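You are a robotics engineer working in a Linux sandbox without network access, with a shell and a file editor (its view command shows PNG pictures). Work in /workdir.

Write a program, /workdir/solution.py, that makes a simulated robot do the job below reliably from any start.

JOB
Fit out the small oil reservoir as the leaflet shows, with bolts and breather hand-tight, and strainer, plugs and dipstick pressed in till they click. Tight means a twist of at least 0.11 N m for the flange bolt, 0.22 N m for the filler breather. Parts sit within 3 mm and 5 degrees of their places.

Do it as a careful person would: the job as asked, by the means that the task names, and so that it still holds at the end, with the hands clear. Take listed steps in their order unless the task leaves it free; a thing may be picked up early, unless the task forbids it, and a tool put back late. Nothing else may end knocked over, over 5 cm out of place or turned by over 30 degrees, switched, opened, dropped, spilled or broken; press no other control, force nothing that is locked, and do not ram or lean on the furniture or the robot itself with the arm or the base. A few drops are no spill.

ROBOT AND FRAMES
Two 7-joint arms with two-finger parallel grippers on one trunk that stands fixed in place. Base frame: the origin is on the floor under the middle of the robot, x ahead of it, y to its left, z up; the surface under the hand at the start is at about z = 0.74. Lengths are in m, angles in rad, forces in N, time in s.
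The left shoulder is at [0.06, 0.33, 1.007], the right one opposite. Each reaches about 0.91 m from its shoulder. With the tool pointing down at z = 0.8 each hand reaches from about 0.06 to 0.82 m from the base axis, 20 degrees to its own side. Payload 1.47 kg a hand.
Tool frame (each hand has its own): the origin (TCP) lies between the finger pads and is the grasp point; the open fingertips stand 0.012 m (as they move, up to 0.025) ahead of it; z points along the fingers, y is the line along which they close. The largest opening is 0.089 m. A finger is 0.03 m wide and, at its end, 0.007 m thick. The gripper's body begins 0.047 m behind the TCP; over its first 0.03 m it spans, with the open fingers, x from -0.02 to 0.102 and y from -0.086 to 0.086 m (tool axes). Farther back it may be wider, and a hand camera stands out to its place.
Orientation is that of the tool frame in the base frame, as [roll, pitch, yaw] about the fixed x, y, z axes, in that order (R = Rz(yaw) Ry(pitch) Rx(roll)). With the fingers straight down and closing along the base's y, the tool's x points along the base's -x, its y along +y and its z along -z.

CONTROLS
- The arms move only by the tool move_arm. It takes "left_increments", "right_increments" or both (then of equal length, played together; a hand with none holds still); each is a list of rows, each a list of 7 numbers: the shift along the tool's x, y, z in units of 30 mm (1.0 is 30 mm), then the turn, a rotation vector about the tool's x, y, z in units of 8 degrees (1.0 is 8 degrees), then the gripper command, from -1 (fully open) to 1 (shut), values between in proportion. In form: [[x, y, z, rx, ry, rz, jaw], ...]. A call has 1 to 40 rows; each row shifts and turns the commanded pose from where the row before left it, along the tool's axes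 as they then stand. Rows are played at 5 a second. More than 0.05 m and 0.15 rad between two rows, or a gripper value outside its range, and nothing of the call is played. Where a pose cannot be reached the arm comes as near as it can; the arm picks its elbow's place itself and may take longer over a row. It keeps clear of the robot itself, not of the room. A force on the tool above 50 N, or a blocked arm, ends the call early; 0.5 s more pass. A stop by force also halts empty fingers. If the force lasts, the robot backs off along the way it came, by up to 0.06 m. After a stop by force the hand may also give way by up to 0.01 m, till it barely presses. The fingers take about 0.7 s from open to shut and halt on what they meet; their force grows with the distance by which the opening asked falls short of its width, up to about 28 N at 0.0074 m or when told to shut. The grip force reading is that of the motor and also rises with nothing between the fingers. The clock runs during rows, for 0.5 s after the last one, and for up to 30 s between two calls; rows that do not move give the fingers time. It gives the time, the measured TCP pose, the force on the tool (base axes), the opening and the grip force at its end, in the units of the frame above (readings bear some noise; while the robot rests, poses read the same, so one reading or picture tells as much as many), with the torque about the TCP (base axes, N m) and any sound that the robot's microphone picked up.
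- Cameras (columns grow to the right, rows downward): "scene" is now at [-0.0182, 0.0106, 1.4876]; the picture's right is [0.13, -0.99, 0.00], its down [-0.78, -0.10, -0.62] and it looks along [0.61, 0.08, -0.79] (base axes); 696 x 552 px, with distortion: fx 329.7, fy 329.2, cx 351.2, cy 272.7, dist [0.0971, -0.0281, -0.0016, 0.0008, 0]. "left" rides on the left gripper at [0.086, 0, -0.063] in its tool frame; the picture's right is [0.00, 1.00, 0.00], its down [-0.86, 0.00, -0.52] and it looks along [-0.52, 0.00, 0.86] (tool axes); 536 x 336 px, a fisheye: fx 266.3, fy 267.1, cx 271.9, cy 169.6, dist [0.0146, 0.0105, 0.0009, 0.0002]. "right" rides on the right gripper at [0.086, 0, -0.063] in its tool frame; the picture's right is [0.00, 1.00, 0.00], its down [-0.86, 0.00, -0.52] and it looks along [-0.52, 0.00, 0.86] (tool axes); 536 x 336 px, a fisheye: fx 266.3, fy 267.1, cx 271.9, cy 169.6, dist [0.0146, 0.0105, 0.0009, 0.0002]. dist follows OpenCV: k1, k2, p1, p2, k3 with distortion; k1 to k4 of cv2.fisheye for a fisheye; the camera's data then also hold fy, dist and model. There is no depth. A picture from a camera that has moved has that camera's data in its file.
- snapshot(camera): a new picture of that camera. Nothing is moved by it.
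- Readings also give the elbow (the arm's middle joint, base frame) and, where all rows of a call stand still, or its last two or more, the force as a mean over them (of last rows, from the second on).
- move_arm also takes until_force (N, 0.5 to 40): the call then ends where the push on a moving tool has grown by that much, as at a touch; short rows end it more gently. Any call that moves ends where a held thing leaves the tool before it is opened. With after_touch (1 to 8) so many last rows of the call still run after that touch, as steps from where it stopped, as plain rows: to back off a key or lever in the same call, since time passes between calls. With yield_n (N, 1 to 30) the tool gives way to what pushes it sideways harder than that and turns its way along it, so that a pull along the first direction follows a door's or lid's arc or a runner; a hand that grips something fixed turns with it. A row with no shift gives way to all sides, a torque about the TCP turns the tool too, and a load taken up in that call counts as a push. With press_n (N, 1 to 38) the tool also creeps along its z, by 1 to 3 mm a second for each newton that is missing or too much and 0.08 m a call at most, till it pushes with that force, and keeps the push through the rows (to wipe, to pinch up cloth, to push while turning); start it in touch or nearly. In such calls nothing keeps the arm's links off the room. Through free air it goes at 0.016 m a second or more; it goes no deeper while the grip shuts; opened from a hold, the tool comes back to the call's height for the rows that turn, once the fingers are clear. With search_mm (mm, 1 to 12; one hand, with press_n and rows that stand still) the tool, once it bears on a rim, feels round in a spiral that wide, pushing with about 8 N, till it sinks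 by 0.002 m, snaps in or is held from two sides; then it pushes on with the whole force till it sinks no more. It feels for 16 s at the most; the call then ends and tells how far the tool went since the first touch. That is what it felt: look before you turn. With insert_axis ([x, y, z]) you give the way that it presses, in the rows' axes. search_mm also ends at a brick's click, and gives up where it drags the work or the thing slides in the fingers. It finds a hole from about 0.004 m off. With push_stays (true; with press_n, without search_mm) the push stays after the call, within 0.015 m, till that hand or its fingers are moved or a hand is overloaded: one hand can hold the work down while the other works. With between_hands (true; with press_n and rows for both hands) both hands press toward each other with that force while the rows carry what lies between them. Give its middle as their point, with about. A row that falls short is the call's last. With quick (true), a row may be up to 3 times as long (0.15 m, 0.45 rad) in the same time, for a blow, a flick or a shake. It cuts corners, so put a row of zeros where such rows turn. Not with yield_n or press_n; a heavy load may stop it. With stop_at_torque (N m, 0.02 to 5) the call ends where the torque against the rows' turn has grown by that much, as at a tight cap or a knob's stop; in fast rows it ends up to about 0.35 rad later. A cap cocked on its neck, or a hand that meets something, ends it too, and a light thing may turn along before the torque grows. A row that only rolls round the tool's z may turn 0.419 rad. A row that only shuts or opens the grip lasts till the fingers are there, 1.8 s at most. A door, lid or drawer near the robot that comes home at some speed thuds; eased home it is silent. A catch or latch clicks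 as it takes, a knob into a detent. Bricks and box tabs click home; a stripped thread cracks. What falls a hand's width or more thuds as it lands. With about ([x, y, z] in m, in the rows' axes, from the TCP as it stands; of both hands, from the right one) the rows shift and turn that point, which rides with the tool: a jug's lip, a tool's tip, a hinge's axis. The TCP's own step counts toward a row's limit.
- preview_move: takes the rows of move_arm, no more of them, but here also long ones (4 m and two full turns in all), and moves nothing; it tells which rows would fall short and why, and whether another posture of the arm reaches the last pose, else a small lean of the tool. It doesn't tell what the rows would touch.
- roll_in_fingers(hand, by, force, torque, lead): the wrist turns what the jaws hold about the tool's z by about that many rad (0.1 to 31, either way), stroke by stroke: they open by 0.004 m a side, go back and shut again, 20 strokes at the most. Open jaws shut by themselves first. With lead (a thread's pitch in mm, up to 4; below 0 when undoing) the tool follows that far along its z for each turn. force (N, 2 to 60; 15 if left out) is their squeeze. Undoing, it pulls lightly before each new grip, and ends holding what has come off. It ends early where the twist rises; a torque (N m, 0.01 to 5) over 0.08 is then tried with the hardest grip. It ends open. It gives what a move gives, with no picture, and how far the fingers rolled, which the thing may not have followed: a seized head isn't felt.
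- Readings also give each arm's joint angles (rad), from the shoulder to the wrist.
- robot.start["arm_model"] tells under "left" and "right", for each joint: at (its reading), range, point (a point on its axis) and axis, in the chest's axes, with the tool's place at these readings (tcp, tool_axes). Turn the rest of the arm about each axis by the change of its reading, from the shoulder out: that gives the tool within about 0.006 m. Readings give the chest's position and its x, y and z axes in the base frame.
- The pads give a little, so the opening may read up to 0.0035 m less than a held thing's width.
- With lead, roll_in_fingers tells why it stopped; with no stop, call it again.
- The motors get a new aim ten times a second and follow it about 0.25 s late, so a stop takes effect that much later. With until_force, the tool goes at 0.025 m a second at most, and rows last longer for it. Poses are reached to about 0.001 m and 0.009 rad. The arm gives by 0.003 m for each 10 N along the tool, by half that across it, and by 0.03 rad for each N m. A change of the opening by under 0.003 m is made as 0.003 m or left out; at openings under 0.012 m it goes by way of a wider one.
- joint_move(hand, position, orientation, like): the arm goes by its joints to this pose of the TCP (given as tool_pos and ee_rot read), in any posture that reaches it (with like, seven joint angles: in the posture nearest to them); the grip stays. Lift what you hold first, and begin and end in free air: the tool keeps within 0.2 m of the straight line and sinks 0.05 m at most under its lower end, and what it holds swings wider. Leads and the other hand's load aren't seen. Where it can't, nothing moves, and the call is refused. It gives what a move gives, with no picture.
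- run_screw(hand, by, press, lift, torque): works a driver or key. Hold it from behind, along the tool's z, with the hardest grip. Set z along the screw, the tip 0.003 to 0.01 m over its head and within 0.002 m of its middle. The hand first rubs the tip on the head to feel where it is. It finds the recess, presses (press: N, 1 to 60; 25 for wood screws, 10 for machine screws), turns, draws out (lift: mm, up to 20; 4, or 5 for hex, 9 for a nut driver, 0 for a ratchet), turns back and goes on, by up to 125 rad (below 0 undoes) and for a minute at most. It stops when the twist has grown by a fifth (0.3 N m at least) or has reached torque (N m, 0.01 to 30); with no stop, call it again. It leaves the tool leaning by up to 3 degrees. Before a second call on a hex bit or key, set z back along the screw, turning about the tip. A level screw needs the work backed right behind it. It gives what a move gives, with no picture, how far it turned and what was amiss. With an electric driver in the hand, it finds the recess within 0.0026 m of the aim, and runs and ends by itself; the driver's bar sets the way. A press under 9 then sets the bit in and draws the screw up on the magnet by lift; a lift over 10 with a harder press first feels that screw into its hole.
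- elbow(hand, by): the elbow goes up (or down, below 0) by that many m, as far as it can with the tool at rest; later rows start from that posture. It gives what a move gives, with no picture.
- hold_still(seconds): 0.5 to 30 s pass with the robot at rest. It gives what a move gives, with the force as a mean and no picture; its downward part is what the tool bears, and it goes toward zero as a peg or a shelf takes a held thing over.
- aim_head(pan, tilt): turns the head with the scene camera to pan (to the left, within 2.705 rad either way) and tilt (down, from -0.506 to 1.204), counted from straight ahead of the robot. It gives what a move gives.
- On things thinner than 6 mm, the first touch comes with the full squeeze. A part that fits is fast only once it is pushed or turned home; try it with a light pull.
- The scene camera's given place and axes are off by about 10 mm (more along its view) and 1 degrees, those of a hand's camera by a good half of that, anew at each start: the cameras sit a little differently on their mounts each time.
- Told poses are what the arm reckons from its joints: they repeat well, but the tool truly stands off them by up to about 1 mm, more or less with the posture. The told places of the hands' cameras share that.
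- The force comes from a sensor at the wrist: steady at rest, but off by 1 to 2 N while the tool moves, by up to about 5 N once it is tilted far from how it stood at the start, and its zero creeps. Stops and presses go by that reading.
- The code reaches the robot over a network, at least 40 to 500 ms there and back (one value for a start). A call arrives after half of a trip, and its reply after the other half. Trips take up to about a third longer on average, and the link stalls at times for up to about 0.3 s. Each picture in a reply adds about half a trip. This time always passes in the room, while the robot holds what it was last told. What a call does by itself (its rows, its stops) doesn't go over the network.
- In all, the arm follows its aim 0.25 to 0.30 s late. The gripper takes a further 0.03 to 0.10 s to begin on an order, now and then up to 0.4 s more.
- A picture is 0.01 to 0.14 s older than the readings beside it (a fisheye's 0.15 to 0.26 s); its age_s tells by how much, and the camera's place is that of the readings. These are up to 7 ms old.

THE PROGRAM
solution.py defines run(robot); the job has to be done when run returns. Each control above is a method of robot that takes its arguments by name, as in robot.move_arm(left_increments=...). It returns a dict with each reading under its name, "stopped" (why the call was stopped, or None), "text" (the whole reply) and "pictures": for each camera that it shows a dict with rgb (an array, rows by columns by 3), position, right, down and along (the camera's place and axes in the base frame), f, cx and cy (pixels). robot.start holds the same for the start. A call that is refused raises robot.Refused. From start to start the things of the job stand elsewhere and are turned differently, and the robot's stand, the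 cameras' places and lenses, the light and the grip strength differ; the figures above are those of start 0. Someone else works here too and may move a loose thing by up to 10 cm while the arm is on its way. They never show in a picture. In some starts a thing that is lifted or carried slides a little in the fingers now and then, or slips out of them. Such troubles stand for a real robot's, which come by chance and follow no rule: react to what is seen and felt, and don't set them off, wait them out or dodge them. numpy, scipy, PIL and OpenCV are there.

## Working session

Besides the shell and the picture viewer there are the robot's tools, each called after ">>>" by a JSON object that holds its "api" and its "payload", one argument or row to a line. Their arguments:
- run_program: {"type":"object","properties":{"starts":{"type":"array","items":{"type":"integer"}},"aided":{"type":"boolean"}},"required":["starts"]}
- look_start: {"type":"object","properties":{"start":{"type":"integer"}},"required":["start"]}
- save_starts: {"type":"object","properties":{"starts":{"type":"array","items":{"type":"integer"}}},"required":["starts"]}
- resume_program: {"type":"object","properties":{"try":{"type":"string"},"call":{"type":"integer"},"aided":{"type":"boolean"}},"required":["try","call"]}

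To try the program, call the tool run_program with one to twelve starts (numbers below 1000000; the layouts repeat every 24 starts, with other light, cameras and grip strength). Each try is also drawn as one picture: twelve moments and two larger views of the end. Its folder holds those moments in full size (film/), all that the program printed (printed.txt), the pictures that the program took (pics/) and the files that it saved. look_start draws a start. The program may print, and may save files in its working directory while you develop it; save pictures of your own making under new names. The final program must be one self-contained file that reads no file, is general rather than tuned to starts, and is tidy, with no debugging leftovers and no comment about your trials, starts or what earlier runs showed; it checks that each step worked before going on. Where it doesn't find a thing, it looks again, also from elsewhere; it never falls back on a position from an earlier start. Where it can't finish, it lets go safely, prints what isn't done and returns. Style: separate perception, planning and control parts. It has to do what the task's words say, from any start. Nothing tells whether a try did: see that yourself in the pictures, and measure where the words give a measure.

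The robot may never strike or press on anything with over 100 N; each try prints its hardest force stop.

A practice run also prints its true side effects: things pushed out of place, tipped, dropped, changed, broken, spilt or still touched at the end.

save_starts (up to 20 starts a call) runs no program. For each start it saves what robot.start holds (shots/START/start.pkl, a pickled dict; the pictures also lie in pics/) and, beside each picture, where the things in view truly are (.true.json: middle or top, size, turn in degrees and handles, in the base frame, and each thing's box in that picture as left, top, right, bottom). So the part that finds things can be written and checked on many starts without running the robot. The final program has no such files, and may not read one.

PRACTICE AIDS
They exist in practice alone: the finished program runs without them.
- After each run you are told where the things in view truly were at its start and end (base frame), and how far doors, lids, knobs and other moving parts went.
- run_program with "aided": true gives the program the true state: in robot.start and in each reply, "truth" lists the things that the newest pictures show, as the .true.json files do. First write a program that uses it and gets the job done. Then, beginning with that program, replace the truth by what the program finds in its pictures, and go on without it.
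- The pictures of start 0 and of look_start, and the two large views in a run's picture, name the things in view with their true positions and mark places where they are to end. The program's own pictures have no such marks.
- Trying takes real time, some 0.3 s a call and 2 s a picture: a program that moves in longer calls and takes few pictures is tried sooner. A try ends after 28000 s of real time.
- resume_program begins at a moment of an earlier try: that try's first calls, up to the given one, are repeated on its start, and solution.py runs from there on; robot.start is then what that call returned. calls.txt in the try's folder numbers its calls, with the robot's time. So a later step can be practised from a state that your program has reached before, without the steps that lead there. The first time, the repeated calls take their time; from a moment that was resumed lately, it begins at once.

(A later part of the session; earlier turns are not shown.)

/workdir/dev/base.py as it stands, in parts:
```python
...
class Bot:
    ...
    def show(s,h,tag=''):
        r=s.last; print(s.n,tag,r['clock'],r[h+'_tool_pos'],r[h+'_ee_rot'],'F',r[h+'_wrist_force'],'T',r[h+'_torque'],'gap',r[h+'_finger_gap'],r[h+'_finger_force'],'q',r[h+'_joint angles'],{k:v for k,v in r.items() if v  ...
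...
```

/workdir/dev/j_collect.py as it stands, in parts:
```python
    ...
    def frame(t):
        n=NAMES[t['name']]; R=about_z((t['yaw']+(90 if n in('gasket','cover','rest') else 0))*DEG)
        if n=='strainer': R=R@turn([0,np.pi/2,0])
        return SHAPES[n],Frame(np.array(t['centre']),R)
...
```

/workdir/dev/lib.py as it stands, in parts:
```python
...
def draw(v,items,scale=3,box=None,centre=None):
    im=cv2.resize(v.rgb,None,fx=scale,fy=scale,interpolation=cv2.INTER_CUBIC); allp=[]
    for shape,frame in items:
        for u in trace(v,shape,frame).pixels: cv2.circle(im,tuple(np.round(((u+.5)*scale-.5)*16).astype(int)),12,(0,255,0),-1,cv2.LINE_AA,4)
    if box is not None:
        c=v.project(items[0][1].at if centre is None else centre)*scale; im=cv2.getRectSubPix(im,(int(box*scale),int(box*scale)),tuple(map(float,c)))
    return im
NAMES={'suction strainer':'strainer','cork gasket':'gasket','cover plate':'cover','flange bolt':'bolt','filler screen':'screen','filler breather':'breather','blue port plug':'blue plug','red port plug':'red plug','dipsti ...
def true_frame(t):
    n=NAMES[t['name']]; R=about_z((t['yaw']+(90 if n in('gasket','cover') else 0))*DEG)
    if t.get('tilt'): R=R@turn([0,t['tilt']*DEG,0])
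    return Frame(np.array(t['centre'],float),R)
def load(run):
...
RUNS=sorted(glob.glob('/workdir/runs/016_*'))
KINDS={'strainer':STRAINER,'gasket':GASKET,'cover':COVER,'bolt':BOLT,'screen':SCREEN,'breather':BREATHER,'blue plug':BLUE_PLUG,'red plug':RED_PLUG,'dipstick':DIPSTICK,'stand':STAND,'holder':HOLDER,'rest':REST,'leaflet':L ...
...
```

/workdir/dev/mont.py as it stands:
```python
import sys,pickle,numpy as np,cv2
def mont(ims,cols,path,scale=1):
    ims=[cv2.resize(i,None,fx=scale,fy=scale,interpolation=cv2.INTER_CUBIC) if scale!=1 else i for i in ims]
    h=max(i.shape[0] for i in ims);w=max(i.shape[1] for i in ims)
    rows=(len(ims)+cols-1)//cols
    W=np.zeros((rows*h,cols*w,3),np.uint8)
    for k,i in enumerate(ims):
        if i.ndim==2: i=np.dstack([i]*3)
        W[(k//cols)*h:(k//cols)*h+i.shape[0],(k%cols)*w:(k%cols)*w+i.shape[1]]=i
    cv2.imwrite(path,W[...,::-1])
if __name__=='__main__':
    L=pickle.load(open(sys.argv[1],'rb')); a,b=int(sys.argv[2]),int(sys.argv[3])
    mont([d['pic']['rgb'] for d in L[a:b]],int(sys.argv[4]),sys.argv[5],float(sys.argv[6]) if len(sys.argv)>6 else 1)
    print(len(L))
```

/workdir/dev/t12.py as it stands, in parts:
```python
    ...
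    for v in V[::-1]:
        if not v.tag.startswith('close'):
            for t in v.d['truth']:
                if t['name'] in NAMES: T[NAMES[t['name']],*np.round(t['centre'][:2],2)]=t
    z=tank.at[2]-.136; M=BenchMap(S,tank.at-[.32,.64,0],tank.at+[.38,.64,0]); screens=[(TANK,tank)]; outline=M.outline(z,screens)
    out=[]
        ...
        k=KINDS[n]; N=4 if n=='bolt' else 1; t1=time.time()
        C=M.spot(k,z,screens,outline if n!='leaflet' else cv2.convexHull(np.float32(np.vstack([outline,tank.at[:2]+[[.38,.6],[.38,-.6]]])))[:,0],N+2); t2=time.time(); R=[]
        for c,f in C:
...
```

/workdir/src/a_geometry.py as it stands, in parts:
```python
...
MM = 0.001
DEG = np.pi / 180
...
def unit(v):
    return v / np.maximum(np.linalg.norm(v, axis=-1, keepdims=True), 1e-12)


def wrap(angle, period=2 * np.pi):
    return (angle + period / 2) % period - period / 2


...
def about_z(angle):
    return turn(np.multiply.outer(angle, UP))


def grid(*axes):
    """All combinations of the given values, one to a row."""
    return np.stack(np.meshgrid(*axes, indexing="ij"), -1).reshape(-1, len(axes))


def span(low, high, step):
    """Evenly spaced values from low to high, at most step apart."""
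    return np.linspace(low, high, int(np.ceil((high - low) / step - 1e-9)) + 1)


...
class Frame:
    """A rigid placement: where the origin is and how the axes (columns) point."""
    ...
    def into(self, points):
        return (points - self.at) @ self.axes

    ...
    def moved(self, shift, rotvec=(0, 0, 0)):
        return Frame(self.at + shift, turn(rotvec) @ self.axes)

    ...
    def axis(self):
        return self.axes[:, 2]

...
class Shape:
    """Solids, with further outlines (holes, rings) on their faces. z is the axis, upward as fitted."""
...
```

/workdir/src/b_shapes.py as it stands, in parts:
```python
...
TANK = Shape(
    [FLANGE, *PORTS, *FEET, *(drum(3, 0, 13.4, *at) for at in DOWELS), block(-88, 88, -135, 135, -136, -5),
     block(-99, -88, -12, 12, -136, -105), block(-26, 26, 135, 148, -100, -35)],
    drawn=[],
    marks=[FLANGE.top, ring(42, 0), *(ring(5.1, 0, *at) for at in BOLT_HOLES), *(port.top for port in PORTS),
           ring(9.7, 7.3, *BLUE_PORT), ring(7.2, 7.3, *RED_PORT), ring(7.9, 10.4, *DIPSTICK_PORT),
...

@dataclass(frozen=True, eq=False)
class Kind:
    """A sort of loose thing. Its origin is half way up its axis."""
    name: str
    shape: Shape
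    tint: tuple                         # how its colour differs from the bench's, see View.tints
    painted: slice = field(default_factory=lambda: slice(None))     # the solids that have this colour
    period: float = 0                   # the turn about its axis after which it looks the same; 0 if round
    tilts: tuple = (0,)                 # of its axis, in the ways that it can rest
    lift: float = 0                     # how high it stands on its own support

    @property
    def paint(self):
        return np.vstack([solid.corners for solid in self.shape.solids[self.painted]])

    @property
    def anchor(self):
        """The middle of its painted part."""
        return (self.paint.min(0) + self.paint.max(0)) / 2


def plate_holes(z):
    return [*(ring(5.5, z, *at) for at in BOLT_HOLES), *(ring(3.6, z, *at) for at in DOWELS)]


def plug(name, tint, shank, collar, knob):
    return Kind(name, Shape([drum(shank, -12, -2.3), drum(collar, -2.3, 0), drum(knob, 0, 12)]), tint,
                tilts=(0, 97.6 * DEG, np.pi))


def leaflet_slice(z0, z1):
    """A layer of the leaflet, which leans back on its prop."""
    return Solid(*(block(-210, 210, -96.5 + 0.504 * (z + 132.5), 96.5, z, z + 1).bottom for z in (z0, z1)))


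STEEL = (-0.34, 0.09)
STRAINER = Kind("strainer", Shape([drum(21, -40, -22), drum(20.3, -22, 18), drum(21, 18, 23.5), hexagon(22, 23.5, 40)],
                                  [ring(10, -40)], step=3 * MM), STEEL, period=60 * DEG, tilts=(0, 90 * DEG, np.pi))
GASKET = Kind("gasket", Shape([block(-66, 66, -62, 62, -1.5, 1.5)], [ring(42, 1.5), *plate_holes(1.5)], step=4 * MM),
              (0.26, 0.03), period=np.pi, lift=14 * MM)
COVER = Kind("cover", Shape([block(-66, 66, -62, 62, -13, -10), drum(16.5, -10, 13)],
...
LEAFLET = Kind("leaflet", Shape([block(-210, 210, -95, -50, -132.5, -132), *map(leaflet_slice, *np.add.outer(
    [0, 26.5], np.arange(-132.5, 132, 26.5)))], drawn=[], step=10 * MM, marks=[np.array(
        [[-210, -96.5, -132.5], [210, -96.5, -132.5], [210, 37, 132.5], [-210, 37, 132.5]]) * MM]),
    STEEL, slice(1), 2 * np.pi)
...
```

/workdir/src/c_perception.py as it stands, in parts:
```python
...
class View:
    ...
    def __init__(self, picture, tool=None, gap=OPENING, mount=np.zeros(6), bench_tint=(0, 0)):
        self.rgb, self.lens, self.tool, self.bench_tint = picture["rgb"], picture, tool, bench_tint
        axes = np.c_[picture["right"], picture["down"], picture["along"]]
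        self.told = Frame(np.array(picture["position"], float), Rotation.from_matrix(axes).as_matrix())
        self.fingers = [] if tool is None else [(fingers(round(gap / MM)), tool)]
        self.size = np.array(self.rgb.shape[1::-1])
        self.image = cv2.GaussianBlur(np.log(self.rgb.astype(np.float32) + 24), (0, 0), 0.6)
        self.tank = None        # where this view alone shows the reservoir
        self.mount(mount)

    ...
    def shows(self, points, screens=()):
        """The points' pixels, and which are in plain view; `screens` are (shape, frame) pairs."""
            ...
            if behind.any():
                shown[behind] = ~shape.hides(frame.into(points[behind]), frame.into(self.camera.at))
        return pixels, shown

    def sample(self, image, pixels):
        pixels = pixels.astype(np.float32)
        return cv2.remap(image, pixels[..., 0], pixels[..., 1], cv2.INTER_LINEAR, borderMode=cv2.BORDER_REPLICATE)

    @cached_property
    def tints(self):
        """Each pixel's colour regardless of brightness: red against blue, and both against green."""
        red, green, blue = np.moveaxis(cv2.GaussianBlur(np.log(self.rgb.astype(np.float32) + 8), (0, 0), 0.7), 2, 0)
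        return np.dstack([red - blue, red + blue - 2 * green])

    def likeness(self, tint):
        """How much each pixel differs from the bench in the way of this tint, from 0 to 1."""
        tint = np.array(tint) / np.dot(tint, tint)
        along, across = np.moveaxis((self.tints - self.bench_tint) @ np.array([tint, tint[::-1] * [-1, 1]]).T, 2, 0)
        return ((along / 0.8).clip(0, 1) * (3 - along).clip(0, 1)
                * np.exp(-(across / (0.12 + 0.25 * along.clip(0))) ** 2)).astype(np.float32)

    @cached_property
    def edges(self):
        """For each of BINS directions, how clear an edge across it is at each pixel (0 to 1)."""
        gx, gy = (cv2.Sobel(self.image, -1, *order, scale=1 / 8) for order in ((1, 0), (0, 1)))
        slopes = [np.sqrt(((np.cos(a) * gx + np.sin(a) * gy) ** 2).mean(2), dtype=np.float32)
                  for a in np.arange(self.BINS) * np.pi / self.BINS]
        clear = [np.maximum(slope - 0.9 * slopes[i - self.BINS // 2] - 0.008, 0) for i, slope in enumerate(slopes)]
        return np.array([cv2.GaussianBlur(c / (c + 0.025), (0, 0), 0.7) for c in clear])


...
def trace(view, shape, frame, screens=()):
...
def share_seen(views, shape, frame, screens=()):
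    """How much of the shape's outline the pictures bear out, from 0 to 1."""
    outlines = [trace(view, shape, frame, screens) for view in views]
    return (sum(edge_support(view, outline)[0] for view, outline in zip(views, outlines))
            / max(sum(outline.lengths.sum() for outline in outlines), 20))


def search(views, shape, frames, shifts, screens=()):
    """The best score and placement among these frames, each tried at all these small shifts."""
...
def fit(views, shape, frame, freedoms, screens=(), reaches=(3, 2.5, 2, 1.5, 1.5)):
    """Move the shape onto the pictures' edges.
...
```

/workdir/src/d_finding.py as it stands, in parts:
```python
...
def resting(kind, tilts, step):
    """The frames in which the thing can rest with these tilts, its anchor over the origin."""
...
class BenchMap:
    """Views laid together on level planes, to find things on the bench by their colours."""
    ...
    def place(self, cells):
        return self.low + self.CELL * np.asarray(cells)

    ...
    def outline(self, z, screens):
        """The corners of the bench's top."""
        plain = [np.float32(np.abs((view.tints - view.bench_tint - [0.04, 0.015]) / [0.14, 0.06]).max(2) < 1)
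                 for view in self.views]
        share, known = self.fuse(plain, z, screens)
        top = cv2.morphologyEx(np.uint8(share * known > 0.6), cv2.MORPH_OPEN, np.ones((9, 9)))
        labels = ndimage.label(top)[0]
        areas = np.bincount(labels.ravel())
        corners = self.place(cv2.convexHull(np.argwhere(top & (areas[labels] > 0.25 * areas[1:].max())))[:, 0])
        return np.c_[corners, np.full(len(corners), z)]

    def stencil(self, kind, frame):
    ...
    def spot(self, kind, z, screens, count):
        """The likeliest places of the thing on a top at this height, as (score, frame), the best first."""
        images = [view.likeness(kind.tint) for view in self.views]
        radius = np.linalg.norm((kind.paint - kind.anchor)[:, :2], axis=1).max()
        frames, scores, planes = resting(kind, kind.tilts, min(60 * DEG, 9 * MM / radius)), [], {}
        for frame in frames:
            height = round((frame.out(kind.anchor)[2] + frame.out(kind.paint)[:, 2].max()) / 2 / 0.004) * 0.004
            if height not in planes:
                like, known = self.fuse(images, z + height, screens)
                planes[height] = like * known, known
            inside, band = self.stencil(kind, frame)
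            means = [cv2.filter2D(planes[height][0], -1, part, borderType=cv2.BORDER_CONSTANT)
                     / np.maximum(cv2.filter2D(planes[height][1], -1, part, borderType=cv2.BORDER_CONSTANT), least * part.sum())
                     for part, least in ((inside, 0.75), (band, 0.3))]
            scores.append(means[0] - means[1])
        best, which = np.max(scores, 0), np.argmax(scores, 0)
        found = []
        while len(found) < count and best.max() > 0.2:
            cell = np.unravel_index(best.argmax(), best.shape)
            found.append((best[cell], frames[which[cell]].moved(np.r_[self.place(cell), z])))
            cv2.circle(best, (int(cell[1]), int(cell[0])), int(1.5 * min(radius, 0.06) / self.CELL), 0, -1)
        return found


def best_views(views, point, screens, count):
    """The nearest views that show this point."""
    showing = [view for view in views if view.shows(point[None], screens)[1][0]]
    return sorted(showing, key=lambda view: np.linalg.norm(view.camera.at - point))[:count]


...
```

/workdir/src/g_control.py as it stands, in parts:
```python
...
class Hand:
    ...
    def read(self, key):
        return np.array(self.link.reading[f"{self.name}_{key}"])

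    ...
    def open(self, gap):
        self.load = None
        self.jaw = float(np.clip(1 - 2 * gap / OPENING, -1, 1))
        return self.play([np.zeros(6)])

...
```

View /workdir/tmp/m.png

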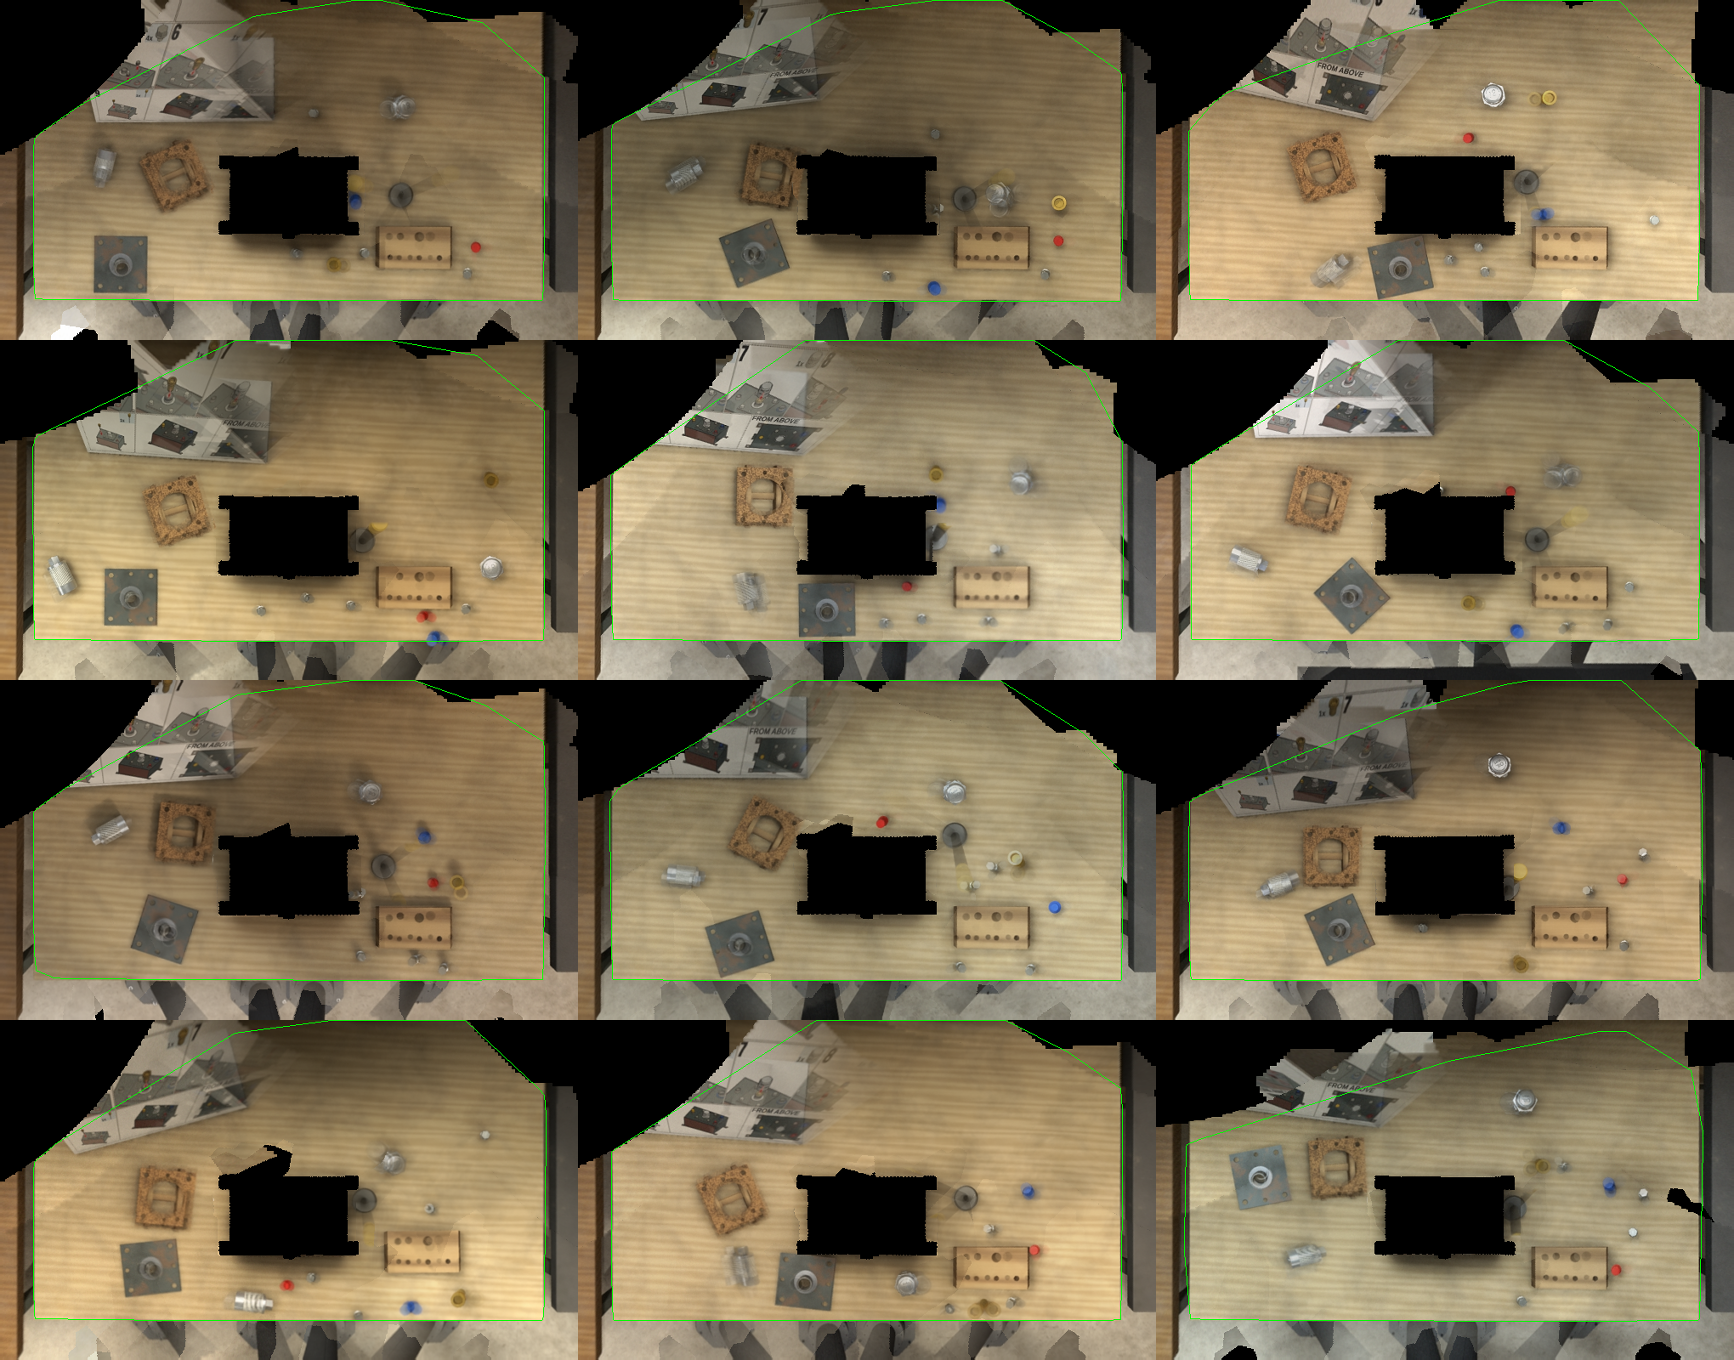

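```bash
cd /workdir && python3 - <<'E'
s=open('src/d_finding.py').read()
s=s.replace('''        corners = self.place(cv2.convexHull(np.argwhere(top & (areas[labels] > 0.25 * areas[1:].max())))[:, 0])
        return np.c_[corners, np.full(len(corners), z)]
''','''        cells = np.argwhere(top & (areas[labels] > 0.25 * areas[1:].max()))
        return np.c_[self.place(cv2.boxPoints(cv2.minAreaRect(cells))), np.full(4, z)]
''')
open('src/d_finding.py','w').write(s)
s=open('dev/t12.py').read()
s=s.replace("M=BenchMap(S,tank.at-[.32,.64,0],tank.at+[.38,.64,0]); screens=[(TANK,tank)]; outline=M.outline(z,screens)","screens=[(TANK,tank)]; outline=BenchMap(S,tank.at-[.36,.68,0],tank.at+[.4,.68,0]).outline(z,screens); M=BenchMap(S,outline.min(0)-.02,outline.max(0)+.02,outline)")
s=s.replace("M.spot(k,z,screens,outline if n!='leaflet' else cv2.convexHull(np.float32(np.vstack([outline,tank.at[:2]+[[.38,.6],[.38,-.6]]])))[:,0],N+2)","M.spot(k,z,screens,N+2)")
s=s.replace("        if not v.tag.startswith('close'):","        if v.tag=='survey':")
open('dev/t12.py','w').write(s)
E
(python3 dev/t12.py 0 2 > tmp/a.txt &  python3 dev/t12.py 1 2 > tmp/b.txt; wait); sort tmp/a.txt tmp/b.txt
```

```text
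100 22 leaf 0.35/0.62:1 | 0.28/0.53:x 0.29/0.27:x; dips 0.68/0.52:1 | 0.49/0.33:5 0.49/0.28:x; gask 0.62/0.51:1 | 0.25/0.23:x; cove 0.68/0.66:0; hold 0.52/0.63:1 | 0.26/0.11:x 0.23/0.11:x; stan 0.57/0.24:x | 0.51/0.20:x; stra 0.53/0.26:x!T | 0.49/0.18:x 0.50/0.16:x; brea 0.44/0.20:x!T | 0.39/0.24:x 0.36/0.22:x; scre 0.84/0.63:1 | 0.28/0.31:28; blue 0.78/0.68:2; red  0.79/0.66:2 | 0.20/0.34:6; bolt 0.85/0.40:1 0.82/0.39:1 0.78/0.38:2 0.75/0.35:2 | 0.61/0.34:x 0.51/0.22:x
101 23 leaf 0.37/0.77:2 | 0.36/0.58:92 0.26/0.45:87; dips 0.71/0.48:2 | 0.52/0.27:x 0.33/0.24:10; gask 0.58/0.53:1 | 0.25/0.19:x; cove 0.71/0.68:1 | 0.27/0.12:x 0.22/0.11:x; hold 0.46/0.33:6 | 0.33/0.12:x 0.29/0.16:x; stan 0.56/0.20:91 | 0.49/0.23:x; stra 0.74/0.47:1 | 0.75/0.21:x 0.63/0.23:x; brea 0.38/0.33:6 | 0.45/0.24:x 0.44/0.19:67; scre 0.79/0.58:1; blue 0.86/0.71:2; red  0.80/0.62:1; bolt 0.86/0.39:1 0.81/0.42:1 0.75/0.41:2 0.65/0.34:0 | 0.48/0.24:83 0.44/0.25:52
102 21 leaf 0.38/0.60:12 | 0.27/0.42:x 0.27/0.21:x; dips 0.43/0.34:x!T | 0.36/0.26:x 0.32/0.23:87; gask 0.58/0.52:1 | 0.26/0.23:x; cove 0.67/0.65:2 | 0.23/0.12:x; hold 0.49/0.64:1 | 0.23/0.21:87 0.26/0.10:x; stan 0.63/0.62:3 | 0.68/0.26:x 0.44/0.21:x; stra 0.78/0.43:3 | 0.79/0.36:x 0.46/0.24:33; brea 0.84/0.55:2 | 0.27/0.16:x 0.28/0.11:x; scre 0.20/0.68:1; blue 0.85/0.73:2; red  0.77/0.72:2 | 0.23/0.52:9; bolt 0.86/0.43:1 0.81/0.47:2 0.80/0.45:1 0.82/0.41:1 | 0.22/0.38:3
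103 23 leaf 0.32/0.66:2 | 0.24/0.51:79 0.26/0.47:87; dips 0.82/0.58:1 | 0.51/0.26:x 0.42/0.30:x; gask 0.59/0.51:0 | 0.28/0.23:x 0.22/0.14:x; cove 0.69/0.68:0 | 0.29/0.19:x; hold 0.44/0.66:1 | 0.31/0.13:78 0.25/0.16:x; stan 0.69/0.28:x | 0.53/0.21:x; stra 0.83/0.47:2 | 0.65/0.23:x 0.59/0.18:x; brea 0.51/0.22:x!T | 0.48/0.21:x 0.34/0.18:95; scre 0.85/0.63:1 | 0.28/0.29:24; blue 0.83/0.74:1; red  0.75/0.76:1 | 0.23/0.41:7; bolt 0.83/0.46:1 0.80/0.46:1 0.80/0.41:2 0.79/0.37:1 | 0.62/0.24:x 0.54/0.19:x
104 23 leaf 0.35/0.66:2 | 0.26/0.44:90; dips 0.46/0.29:x!T | 0.36/0.35:x; gask 0.55/0.56:2 | 0.29/0.19:x 0.20/0.14:x; cove 0.69/0.62:0; hold 0.48/0.61:1 | 0.26/0.12:81 0.22/0.08:x; stan 0.59/0.62:2 | 0.50/0.19:x 0.40/0.21:x; stra 0.72/0.43:1 | 0.62/0.19:x 0.46/0.15:x; brea 0.79/0.36:2 | 0.30/0.18:x 0.29/0.09:x; scre; blue 0.83/0.68:2; red  0.70/0.69:1; bolt 0.81/0.39:1 0.75/0.42:1 0.77/0.36:1 0.69/0.35:1 | 0.21/0.35:2 0.22/0.19:4
105 24 leaf 0.36/0.68:4 | 0.30/0.62:81 0.24/0.40:81; dips 0.75/0.53:0 | 0.45/0.34:6 0.49/0.24:x; gask 0.60/0.49:1 | 0.29/0.22:x; cove 0.72/0.66:1 | 0.21/0.12:x; hold 0.47/0.64:1 | 0.24/0.13:80 0.23/0.12:x; stan 0.52/0.19:x | 0.41/0.17:x; stra 0.71/0.24:x | 0.52/0.38:5 0.51/0.19:x; brea 0.78/0.38:1 | 0.66/0.28:x 0.36/0.25:x; scre 0.84/0.63:1 | 0.23/0.27:28 0.21/0.22:23; blue 0.86/0.75:1 | 0.30/0.34:x; red  0.78/0.67:0 | 0.22/0.32:9; bolt 0.86/0.38:2 0.74/0.39:1 0.69/0.37:x 0.61/0.39:1 | 0.60/0.24:x 0.51/0.09:x
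107 22 leaf 0.40/0.79:1 | 0.29/0.64:78 0.27/0.35:93; dips 0.64/0.39:3 | 0.45/0.41:4 0.43/0.26:x; gask 0.63/0.55:0 | 0.21/0.24:x; cove 0.66/0.62:1 | 0.21/0.17:x 0.22/0.12:x; hold 0.47/0.67:0 | 0.25/0.16:x 0.24/0.08:x; stan 0.77/0.63:1 | 0.64/0.22:x 0.54/0.28:x; stra 0.83/0.45:1 | 0.73/0.26:x 0.43/0.33:21; brea 0.82/0.40:1 | 0.31/0.23:x 0.29/0.10:x; scre 0.75/0.64:1 | 0.21/0.23:22; blue 0.82/0.71:1; red  0.77/0.59:1; bolt 0.81/0.42:1 0.76/0.40:1 0.65/0.39:1 0.67/0.37:1 | 0.39/0.35:14 0.33/0.31:3
111 23 leaf 0.44/0.79:4 | 0.33/0.56:77 0.30/0.42:93; dips 0.63/0.50:1 | 0.43/0.32:15 0.42/0.32:20; gask 0.57/0.51:1 | 0.29/0.17:x 0.20/0.12:x; cove 0.68/0.66:1 | 0.21/0.11:x 0.20/0.11:x; hold 0.48/0.63:1 | 0.31/0.12:x 0.25/0.09:x; stan 0.60/0.22:x | 0.53/0.20:x; stra 0.83/0.43:2 | 0.59/0.18:x 0.44/0.18:30; brea 0.52/0.30:7 | 0.53/0.24:90 0.27/0.17:x; scre 0.46/0.65:1; blue 0.79/0.64:1!T; red  0.80/0.68:1 | 0.22/0.53:7; bolt 0.72/0.49:2 0.66/0.49:1 0.69/0.40:1 0.67/0.40:1 | 0.43/0.27:x 0.40/0.26:x
113 23 leaf 0.27/0.59:34 | 0.25/0.41:63 0.21/0.24:x; dips 0.63/0.51:1 | 0.44/0.30:x 0.40/0.22:x; gask 0.57/0.52:1 | 0.31/0.17:x 0.21/0.12:x; cove 0.69/0.67:2 | 0.28/0.09:x 0.22/0.15:x; hold 0.46/0.28:14 | 0.25/0.16:78 0.24/0.09:x; stan 0.52/0.58:5 | 0.68/0.25:x 0.56/0.15:x; stra 0.79/0.47:3 | 0.82/0.36:x 0.72/0.19:x; brea 0.87/0.53:4 | 0.68/0.15:x 0.46/0.12:x; scre 0.81/0.60:2 | 0.27/0.36:25 0.23/0.25:22; blue 0.83/0.67:3; red  0.57/0.59:4; bolt 0.81/0.53:1 0.79/0.46:1 0.76/0.41:3 0.69/0.38:3 | 0.52/0.30:x 0.37/0.28:x
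117 24 leaf 0.33/0.65:1 | 0.27/0.42:68 0.27/0.23:x; dips 0.77/0.54:2 | 0.44/0.39:x 0.47/0.32:x; gask 0.63/0.52:1 | 0.28/0.19:x; cove 0.69/0.65:2 | 0.29/0.12:x 0.20/0.11:x; hold 0.50/0.65:1 | 0.27/0.10:x 0.25/0.09:x; stan 0.58/0.18:x | 0.55/0.21:x; stra 0.67/0.23:x | 0.66/0.21:x 0.49/0.25:x; brea 0.61/0.28:x!T | 0.57/0.23:x 0.53/0.26:x; scre 0.83/0.63:2 | 0.29/0.35:27 0.20/0.21:21; blue 0.79/0.73:2; red  0.81/0.74:2 | 0.20/0.34:11; bolt 0.85/0.44:1 0.86/0.42:1 0.76/0.42:2 0.71/0.30:1 | 0.47/0.28:x 0.42/0.24:x
119 23 leaf 0.38/0.58:4 | 0.24/0.46:74 0.27/0.38:x; dips 0.42/0.36:x | 0.40/0.28:7 0.35/0.25:x; gask 0.58/0.53:2 | 0.26/0.16:x; cove 0.68/0.65:1; hold 0.40/0.26:16 | 0.31/0.13:94 0.31/0.12:x; stan 0.65/0.70:1 | 0.66/0.23:x 0.35/0.16:x; stra 0.75/0.37:2 | 0.79/0.29:x 0.44/0.27:23; brea 0.87/0.44:2 | 0.30/0.17:x 0.26/0.15:x; scre 0.73/0.60:2 | 0.30/0.36:27 0.21/0.28:16; blue 0.74/0.75:1; red  0.67/0.62:2; bolt 0.80/0.40:2 0.76/0.45:2 0.67/0.46:2 0.25/0.39:1 | 0.20/0.29:8
t99 22 leaf 0.32/0.47:25 | 0.23/0.40:x; dips 0.40/0.27:x!T | 0.39/0.26:x 0.35/0.25:x; gask 0.57/0.57:1 | 0.30/0.18:x; cove 0.74/0.63:1; hold 0.59/0.65:0 | 0.25/0.17:78 0.27/0.14:x; stan 0.51/0.63:1 | 0.58/0.25:x 0.48/0.17:x; stra 0.74/0.40:2 | 0.70/0.33:x 0.47/0.20:x; brea 0.85/0.53:0 | 0.37/0.13:x 0.27/0.13:x; scre 0.43/0.64:0; blue 0.78/0.72:1; red  0.83/0.76:1; bolt 0.79/0.46:1 0.75/0.48:1 0.70/0.46:0 0.75/0.41:1 | 0.34/0.35:3 0.38/0.29:x
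```

```bash
cd /workdir && python3 - <<'E'
import json,glob
for s in range(24):
    T={}
    for f in glob.glob(f'shots/{s}/pics/*.true.json')+glob.glob(f'shots/{s}/*.true.json'):
        d=json.load(open(f)); d=d if isinstance(d,list) else d.get('things',d)
        for t in d:
            if isinstance(t,dict) and 'centre' in t: T[t['name'],tuple(t['centre'])]=t
    for (n,c),t in T.items():
        if n in('flange bolt','red port plug','blue port plug','filler screen','filler breather','dipstick','cover plate','cork gasket') and (t.get('tilt',0)>2 or (n!='dipstick' and n!='cork gasket' and t['foot_top_z'][0]>0.7415)): print(s,n,c,t['yaw'],t['tilt'],t['foot_top_z'])
E
```

```text
1 flange bolt (0.622, -0.308, 0.755) -112.0 146 [0.738, 0.772]
11 red port plug (0.652, -0.354, 0.752) -140.0 180 [0.74, 0.764]
15 blue port plug (0.495, -0.554, 0.752) -99.0 180 [0.74, 0.764]
21 flange bolt (0.634, -0.294, 0.752) -78.0 180 [0.74, 0.763]
23 flange bolt (0.753, -0.212, 0.764) -105.0 0 [0.752, 0.776]
23 flange bolt (0.453, -0.255, 0.752) 2.0 180 [0.74, 0.763]
```

```bash
cd /workdir && python3 - <<'E'
s=open('src/b_shapes.py').read()
s=s.replace('''    @property
    def paint(self):
        return np.vstack([solid.corners for solid in self.shape.solids[self.painted]])

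    @property
    def anchor(self):
        """The middle of its painted part."""
        return (self.paint.min(0) + self.paint.max(0)) / 2
''','''    @cached_property
    def paint(self):
        return np.vstack([solid.corners for solid in self.shape.solids[self.painted]])

    @cached_property
    def anchor(self):
        """The middle of its painted part."""
        return (self.paint.min(0) + self.paint.max(0)) / 2

    @cached_property
    def radius(self):
        """Of its painted part, round its axis."""
        return np.linalg.norm((self.paint - self.anchor)[:, :2], axis=1).max()

    @cached_property
    def swatches(self):
        """Points at which its colour is sure to show."""
        points = Shape(self.shape.solids[self.painted], step=self.shape.step).samples[0]
        return points + unit(self.anchor - points) * (2.5 * MM + 0.05 * self.radius)
''')
open('src/b_shapes.py','w').write(s)
s=open('src/d_finding.py').read()
s=s.replace('''        radius = np.linalg.norm((kind.paint - kind.anchor)[:, :2], axis=1).max()
        frames, scores, planes = resting(kind, kind.tilts, min(60 * DEG, 9 * MM / radius)), [], {}''','''        frames, scores, planes = resting(kind, kind.tilts, min(60 * DEG, 9 * MM / kind.radius)), [], {}''')
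s=s.replace('int(1.5 * min(radius, 0.06) / self.CELL)','int(1.5 * min(kind.radius, 0.06) / self.CELL)')
a=s.index('def best_views(')
s=s[:a]+'''@dataclass
class Sighting:
    """A thing's place, with how well its colour and its edges bear that out (0 to 1)."""
    frame: Frame
    colour: float
    edges: float

    @property
    def score(self):
        return (self.colour + 2 * self.edges) / 3


def sighting(kind, views, frame, screens):
    colours = []
    for view in views:
        pixels, shown = view.shows(frame.out(kind.swatches), screens)
        colours += [*view.sample(view.likeness(kind.tint), pixels[None])[0, shown]]
    return Sighting(frame, sum(colours) / max(len(colours), 10), share_seen(views, kind.shape, frame, screens))


def best_views(kind, views, frame, screens, count):
    """The views that show the thing largest."""
    sizes = np.array([trace(view, kind.shape, frame, screens).lengths.sum() for view in views])
    return [views[i] for i in np.argsort(-sizes)[:count] if sizes[i] > max(0.4 * sizes.max(), 20)]


def refine(kind, views, frame, screens):
    """Fit a resting thing closely. One that stands on an end is kept plumb."""
    lean = 0.06 if np.sin(frame.tilt) > 0.01 else 0
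    return fit(views, kind.shape, frame, np.diag([2 * MM, 2 * MM, 1 * MM, lean, lean, 0.06]), screens)


def merit(views, shape, frame, screens):
    return search(views, shape, [frame], np.zeros((1, 3)), screens)[0]


def best_fit(kind, views, frames, reach, lifts, screens):
    """The best fit of the thing from these starting frames, shifted sideways by up to `reach` and up by `lifts`."""
    pixel = min(np.linalg.norm(view.camera.at - frames[0].at) / view.lens["f"] for view in views)
    shifts = grid(*[span(-reach, reach, max(1.6 * pixel, reach / 10))] * 2, lifts)
    tries = sorted((search(views, kind.shape, [frame], shifts, screens) for frame in frames), key=lambda found: -found[0])
    rivals = {round(frame.tilt / (25 * DEG)): frame for _, frame in tries[::-1]}
    fits = [refine(kind, views, frame, screens) for frame in {*rivals.values(), *(frame for _, frame in tries[:3])}]
    return max(fits, key=lambda frame: merit(views, kind.shape, frame, screens))


def recognise(kind, views, rough, z, screens, lifts=(0,), tilts=None):
    """Find out how a thing rests on a top at height z, or `lifts` over it, near its rough place."""
    if len(kind.tilts) > 1:
        spot = np.r_[rough.out(kind.anchor)[:2], z]
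        frames = [frame.moved(spot) for frame in resting(kind, tilts or kind.tilts, 20 * DEG)]
        return sighting(kind, views, best_fit(kind, views, frames, 8 * MM, lifts, screens), screens)
    for reach in (max(kind.radius / 5, 8 * MM), 8 * MM):
        yaws = np.add.outer(span(-reach, reach, 2 * MM) / kind.radius, np.arange(0, kind.period - 0.1, np.pi / 2))
        middle = np.r_[rough.out(kind.anchor)[:2], z + kind.lift - kind.shape.corners[:, 2].min() + kind.anchor[2]]
        frames = [Frame(middle, about_z(rough.yaw + yaw)) @ Frame(-kind.anchor) for yaw in yaws.ravel()]
        rough = best_fit(kind, views, frames or [rough], reach, lifts, screens)
    return sighting(kind, views, rough, screens)
'''
open('src/d_finding.py','w').write(s)
s=open('src/c_perception.py').read()
s=s.replace('''        """How much each pixel differs from the bench in the way of this tint, from 0 to 1."""
        tint = np.array(tint) / np.dot(tint, tint)
        along, across = np.moveaxis((self.tints - self.bench_tint) @ np.array([tint, tint[::-1] * [-1, 1]]).T, 2, 0)
        return ((along / 0.8).clip(0, 1) * (3 - along).clip(0, 1)
                * np.exp(-(across / (0.12 + 0.25 * along.clip(0))) ** 2)).astype(np.float32)
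''','''        """How much each pixel differs from the bench in the way of this tint, from 0 to 1."""
        if tint not in self.likenesses:
            axes = np.array([tint, [-tint[1], tint[0]]]) / np.dot(tint, tint)
            along, across = np.moveaxis((self.tints - self.bench_tint) @ axes.T, 2, 0)
            self.likenesses[tint] = np.float32((along / 0.8).clip(0, 1) * (3 - along).clip(0, 1)
                                               * np.exp(-(across / (0.12 + 0.25 * along.clip(0))) ** 2))
        return self.likenesses[tint]
''')
s=s.replace('''        self.tank = None        # where this view alone shows the reservoir
''','''        self.likenesses = {}
        self.tank = None        # where this view alone shows the reservoir
''')
open('src/c_perception.py','w').write(s)
E
cat > dev/t12.py <<'E'
exec(open('/workdir/dev/lib.py').read())
cv2.setNumThreads(1)
for run in RUNS[int(sys.argv[1])::int(sys.argv[2])]:
    V,tanks=load(run); tank=tanks['right']; S=[v for v in V if v.tag=='survey']; t0=time.time()
    T={}
    for v in V[::-1]:
        if not v.tag.startswith('close'):
            for t in v.d['truth']:
                if t['name'] in NAMES: T[NAMES[t['name']],*np.round(t['centre'][:2],2)]=t
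    z=tank.at[2]-.136; screens=[(TANK,tank)]; outline=BenchMap(S,tank.at-[.36,.68,0],tank.at+[.4,.68,0]).outline(z,screens); M=BenchMap(S,outline.min(0)-.02,outline.max(0)+.02,outline)
    out=[]
    for n in('leaflet','gasket','cover','holder','stand','dipstick','strainer','breather','screen','blue plug','red plug','bolt'):
        k=KINDS[n]; N=4 if n=='bolt' else 1
        C=M.spot(k,z,screens,N+2); R=[]
        if n=='dipstick': C.append((0,screens[-1][1].moved([0,0,.018])))
        for c,f in C:
            vs=best_views(k,S,f,screens,3)
            if vs: R.append((c,recognise(k,vs,f,z,screens)))
        R.sort(key=lambda r:-r[1].score); s=''
        for i,(c,g) in enumerate(R):
            t=min([t for kk,t in T.items() if kk[0]==n] or [{'centre':[9,9,9],'tilt':0}],key=lambda t:np.linalg.norm(t['centre']-g.frame.at)); d=np.linalg.norm(t['centre']-g.frame.at)*1e3
            if i>=N and d<30: continue
            s+=(' | ' if i>=N else ' ')+'%.0f/%.0f/%.0f:%s%s'%(c*100,g.colour*100,g.edges*100,'%.0f'%d if d<99 else 'x','' if abs(t['tilt']-g.frame.tilt/DEG)<8 or i>=N else '!T')
            if i>=N: break
        out.append(n[:4]+s); screens+=[(k.shape,g.frame) for _,g in R[:N]]
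    print(run[-3:],round(time.time()-t0),'; '.join(out),flush=True)
E
(python3 dev/t12.py 0 2 > tmp/a.txt &  python3 dev/t12.py 1 2 > tmp/b.txt; wait); sort tmp/a.txt tmp/b.txt
```

```text
100 23 leaf 35/81/74:1 | 28/69/57:x; gask 62/95/51:1 | 25/29/23:x; cove 68/77/66:0; hold 52/59/64:2 | 23/52/12:x; stan 69/69/60:2 | 57/67/24:x; dips 85/96/65:1 | 49/58/28:x; stra 80/81/42:1 | 53/59/27:x; brea 76/85/38:2 | 28/26/19:x; scre 84/96/63:1; blue 78/95/68:2; red  79/90/66:2; bolt 85/95/38:0 82/78/39:1 75/74/35:2 78/55/39:2
101 23 leaf 37/84/77:2 | 36/82/60:58; gask 58/94/55:1 | 25/34/23:x; cove 71/76/68:1 | 26/22/13:x; hold 46/60/61:0 | 33/48/19:x; stan 71/73/50:2 | 49/69/21:x; dips 0/94/61:1 | 27/52/44:x; stra 74/91/47:1 | 54/57/25:x; brea 75/90/43:1 | 28/25/16:x; scre 79/86/58:1; blue 86/97/71:2; red  80/89/62:1; bolt 81/88/42:1 75/73/43:2 24/70/38:3 65/70/34:1
102 22 leaf 38/73/72:6 | 27/60/44:71; gask 58/89/52:1 | 26/32/23:x; cove 67/74/65:2 | 23/9/15:x; hold 49/59/65:1 | 23/47/21:88; stan 63/65/64:3 | 68/35/27:x; dips 0/78/74:2 | 43/52/33:x; stra 78/76/43:3 | 83/63/36:x; brea 86/87/54:2 | 27/19/16:x; scre 71/82/68:1; blue 85/97/73:2; red  77/87/68:2; bolt 86/99/46:1 81/77/49:2 80/82/45:1 22/82/43:1
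103 22 leaf 32/77/74:2 | 26/66/60:x; gask 59/94/51:0 | 28/42/27:x; cove 69/78/68:0 | 29/17/21:x; hold 44/59/68:1 | 31/58/22:63; stan 57/64/58:2 | 53/62/21:x; dips 0/88/73:1 | 51/55/26:x; stra 83/82/47:2 | 85/80/32:x; brea 84/89/47:1 | 27/29/16:x; scre 85/95/63:0; blue 83/98/74:1; red  75/88/71:1; bolt 83/91/46:1 80/86/46:1 80/82/42:1 23/79/41:2
104 22 leaf 35/71/67:4 | 26/72/51:53; gask 55/91/56:2 | 29/33/18:x; cove 69/75/61:0; hold 48/62/58:1 | 22/70/13:x; stan 59/60/63:2 | 40/54/21:x; dips 0/83/64:2 | 36/41/35:x; stra 72/82/43:1 | 62/60/20:x; brea 79/86/36:2 | 30/28/18:x; scre 79/90/58:1; blue 83/95/68:2; red  70/90/69:1; bolt 75/84/42:1 81/88/38:1 77/74/36:1 21/73/36:1
105 22 leaf 36/78/77:2 | 30/80/64:x; gask 60/94/47:2 | 29/37/24:x; cove 72/76/66:1 | 21/7/13:x; hold 47/67/66:1 | 24/48/21:88; stan 70/73/65:1 | 52/67/19:x; dips 90/94/68:0 | 49/52/22:x; stra 81/84/41:1 | 51/61/20:x; brea 78/87/39:1 | 27/20/21:x; scre 84/96/63:1; blue 86/98/75:1; red  78/93/67:0; bolt 26/63/51:1 86/85/38:2 61/67/38:1 74/71/35:1
107 21 leaf 40/85/78:1 | 29/86/65:63; gask 63/96/55:0 | 21/14/23:x; cove 66/84/62:1 | 21/36/18:x; hold 47/46/66:1 | 26/67/16:x; stan 72/80/58:1 | 54/71/30:x; dips 54/93/62:2 | 34/49/33:x; stra 83/93/45:1 | 73/71/26:x; brea 82/88/39:1 | 31/35/21:x; scre 75/86/64:1; blue 82/95/71:1; red  77/95/59:1; bolt 76/93/41:1 33/93/40:0 81/87/41:1 65/79/39:1
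111 23 leaf 44/78/74:5 | 33/76/66:34; gask 57/93/51:1 | 29/41/27:x; cove 68/76/66:1 | 20/17/11:x; hold 48/62/65:1 | 31/75/12:x; stan 62/64/68:2 | 53/62/20:x; dips 0/93/66:1 | 22/38/29:x; stra 83/83/43:2 | 80/63/30:x; brea 84/84/41:1 | 27/20/16:x; scre 46/71/65:1; blue 79/94/64:1!T; red  80/88/73:2; bolt 66/74/48:1 72/75/45:1 69/73/41:1 67/70/40:1
113 23 leaf 25/80/64:x; gask 53/93/67:1 | 31/40/18:x; cove 69/71/67:2 | 32/82/17:x; hold 46/67/59:2 | 25/56/20:64; stan 49/49/43:6 | 52/54/28:x; dips 0/81/62:2 | 44/49/28:x; stra 78/79/47:3 | 82/64/36:x; brea 87/87/53:4 | 43/80/20:x; scre 81/91/60:2; blue 83/94/67:3; red  57/74/60:2; bolt 81/84/54:1 38/87/39:x 79/72/41:1 76/71/40:3 | 36/77/21:x
117 22 leaf 33/82/68:1 | 27/79/46:34; gask 63/94/52:1 | 28/27/21:x; cove 69/75/65:2 | 29/25/17:x; hold 50/58/64:1 | 27/64/10:x; stan 67/72/58:2 | 58/75/18:x; dips 56/90/69:2 | 44/45/39:x; stra 83/87/46:3 | 49/57/25:x; brea 78/91/36:2 | 33/22/12:x; scre 83/91/63:2; blue 79/94/73:2; red  81/97/74:2; bolt 86/94/42:1 76/92/42:2 85/84/44:1 25/74/39:6
119 23 leaf 24/90/52:x | 27/81/46:53; gask 58/89/50:2 | 26/32/17:x; cove 68/74/65:1 | 43/83/34:x; hold 40/55/63:1 | 30/47/22:65; stan 65/70/70:1 | 37/89/18:x; dips 0/70/69:1 | 29/43/29:x; stra 75/77/36:2 | 79/67/30:x; brea 87/92/45:2 | 38/86/22:x; scre 72/87/60:2; blue 74/92/75:1; red  73/83/70:2; bolt 76/84/45:2 80/76/40:2 46/95/30:x!T 43/87/30:x!T | 41/79/24:x
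t99 21 leaf 32/66/69:2 | 23/52/54:89; gask 57/91/57:1 | 30/36/22:x; cove 74/77/62:1; hold 59/63/66:0 | 25/53/22:64; stan 51/58/63:1 | 48/61/17:x; dips 0/94/73:1 | 40/48/27:x; stra 74/80/40:2 | 70/68/34:x; brea 85/91/53:0 | 37/29/13:x; scre 79/94/64:0; blue 78/95/72:1; red  83/90/74:1; bolt 75/82/48:0 72/79/46:0 79/70/46:1 75/80/40:1 | 38/50/28:x
```

```bash
cd /workdir && cat > dev/t15.py <<'E'
exec(open('/workdir/dev/lib.py').read())
ims=[]
for run in RUNS:
    V,tanks=load(run); tank=tanks['right']; S=[v for v in V if v.tag=='survey']
    t=[t for v in V for t in v.d['truth'] if t['name']=='leaflet'][0]
    z=tank.at[2]-.136; screens=[(TANK,tank)]; outline=BenchMap(S,tank.at-[.36,.68,0],tank.at+[.4,.68,0]).outline(z,screens); M=BenchMap(S,outline.min(0)-.02,outline.max(0)+.02,outline)
    f=true_frame(t); C=M.spot(LEAFLET,z,screens,3)
    print(run[-3:],np.round(f.at-tank.at,3),round(f.yaw/DEG),[(round(float(c),2),np.round(f.into(g.at)[:2]*1e3).tolist(),round(wrap(g.yaw-f.yaw)/DEG)) for c,g in C])
    sh=grid(span(-.005,.005,.002),span(-.005,.005,.002),[0])
    print('   ',[round(search(S,LEAFLET.shape,[f.moved(f.axes[:,0]*d)],sh,screens)[0]) for d in np.arange(-.1,.101,.01)])
    if run[-3:] in('113','119'): ims+=[draw(v,[(LEAFLET.shape,f)],1) for v in S if len(trace(v,LEAFLET.shape,f).points)>10][:4]
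mont(ims,3,'tmp/m.png',1.0)
E
python3 dev/t15.py
```

```text
100 [ 0.269  0.243 -0.003] -90 [(0.35, [-5.0, -146.0], -180), (0.29, [-263.0, -371.0], 90), (0.28, [-267.0, -120.0], 92)]
    [176, 193, 200, 194, 179, 194, 207, 215, 212, 214, 270, 242, 235, 142, 139, 122, 98, 76, 68, 70, 65]
101 [ 0.295  0.329 -0.003] -84 [(0.37, [-0.0, -146.0], -179), (0.36, [-104.0, -147.0], 179), (0.26, [91.0, -145.0], -179)]
    [165, 177, 187, 185, 193, 209, 213, 229, 232, 236, 251, 252, 230, 184, 176, 166, 158, 144, 141, 129, 114]
102 [ 0.311  0.355 -0.002] -102 [(0.38, [20.0, -143.0], 180), (0.27, [361.0, -444.0], -149), (0.27, [113.0, -144.0], -178)]
    [175, 151, 167, 179, 194, 208, 241, 265, 231, 267, 321, 311, 254, 245, 219, 200, 193, 186, 179, 169, 161]
103 [ 0.276  0.255 -0.003] -94 [(0.32, [2.0, -144.0], -178), (0.26, [92.0, -142.0], -178), (0.24, [-88.0, -147.0], -178)]
    [206, 217, 225, 231, 234, 245, 277, 306, 288, 278, 347, 360, 342, 247, 235, 229, 219, 206, 205, 200, 191]
104 [ 0.299  0.353 -0.004] -94 [(0.35, [7.0, -146.0], 179), (0.26, [97.0, -147.0], 179)]
    [149, 133, 153, 164, 181, 187, 201, 221, 190, 226, 246, 242, 208, 203, 191, 164, 150, 143, 145, 130, 116]
105 [ 0.327  0.235 -0.003] -89 [(0.36, [-4.0, -145.0], 179), (0.3, [-94.0, -146.0], 179), (0.24, [88.0, -147.0], 179)]
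    [217, 222, 239, 237, 245, 258, 316, 326, 260, 326, 398, 380, 252, 224, 202, 183, 168, 160, 150, 144, 136]
107 [ 0.312  0.339 -0.004] -87 [(0.4, [8.0, -145.0], 179), (0.29, [-82.0, -144.0], 179), (0.27, [17.0, -45.0], -137)]
    [141, 153, 169, 175, 175, 182, 224, 229, 189, 236, 287, 291, 193, 192, 187, 178, 167, 150, 146, 137, 125]
111 [ 0.321  0.35  -0.003] -90 [(0.44, [10.0, -144.0], -180), (0.33, [-82.0, -144.0], -180), (0.3, [102.0, -144.0], -180)]
    [132, 137, 149, 153, 174, 198, 232, 243, 203, 248, 301, 280, 248, 213, 195, 189, 181, 172, 161, 145, 138]
113 [ 0.253  0.295 -0.003] -84 [(0.27, [-27.0, -146.0], 179), (0.25, [69.0, -145.0], -179), (0.21, [-35.0, 4.0], -140)]
    [142, 156, 156, 165, 171, 158, 199, 231, 169, 200, 296, 278, 191, 144, 130, 128, 117, 113, 106, 102, 91]
117 [ 0.29   0.326 -0.003] -75 [(0.33, [-14.0, -146.0], 180), (0.27, [77.0, -145.0], 180), (0.27, [-74.0, -532.0], 153)]
    [146, 156, 162, 173, 170, 185, 219, 247, 204, 209, 312, 315, 192, 184, 170, 152, 136, 126, 122, 109, 97]
119 [ 0.276  0.351 -0.003] -95 [(0.38, [8.0, -144.0], -180), (0.27, [98.0, -144.0], -180), (0.24, [-83.0, -146.0], -180)]
    [104, 109, 128, 144, 146, 168, 199, 179, 168, 205, 194, 201, 189, 164, 124, 120, 107, 99, 85, 79, 78]
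t99 [ 0.327  0.348 -0.003] -97 [(0.32, [35.0, -144.0], 180), (0.23, [126.0, -145.0], 180)]
    [84, 85, 98, 101, 110, 123, 171, 174, 117, 163, 219, 189, 144, 106, 107, 108, 114, 105, 95, 98, 98]
```

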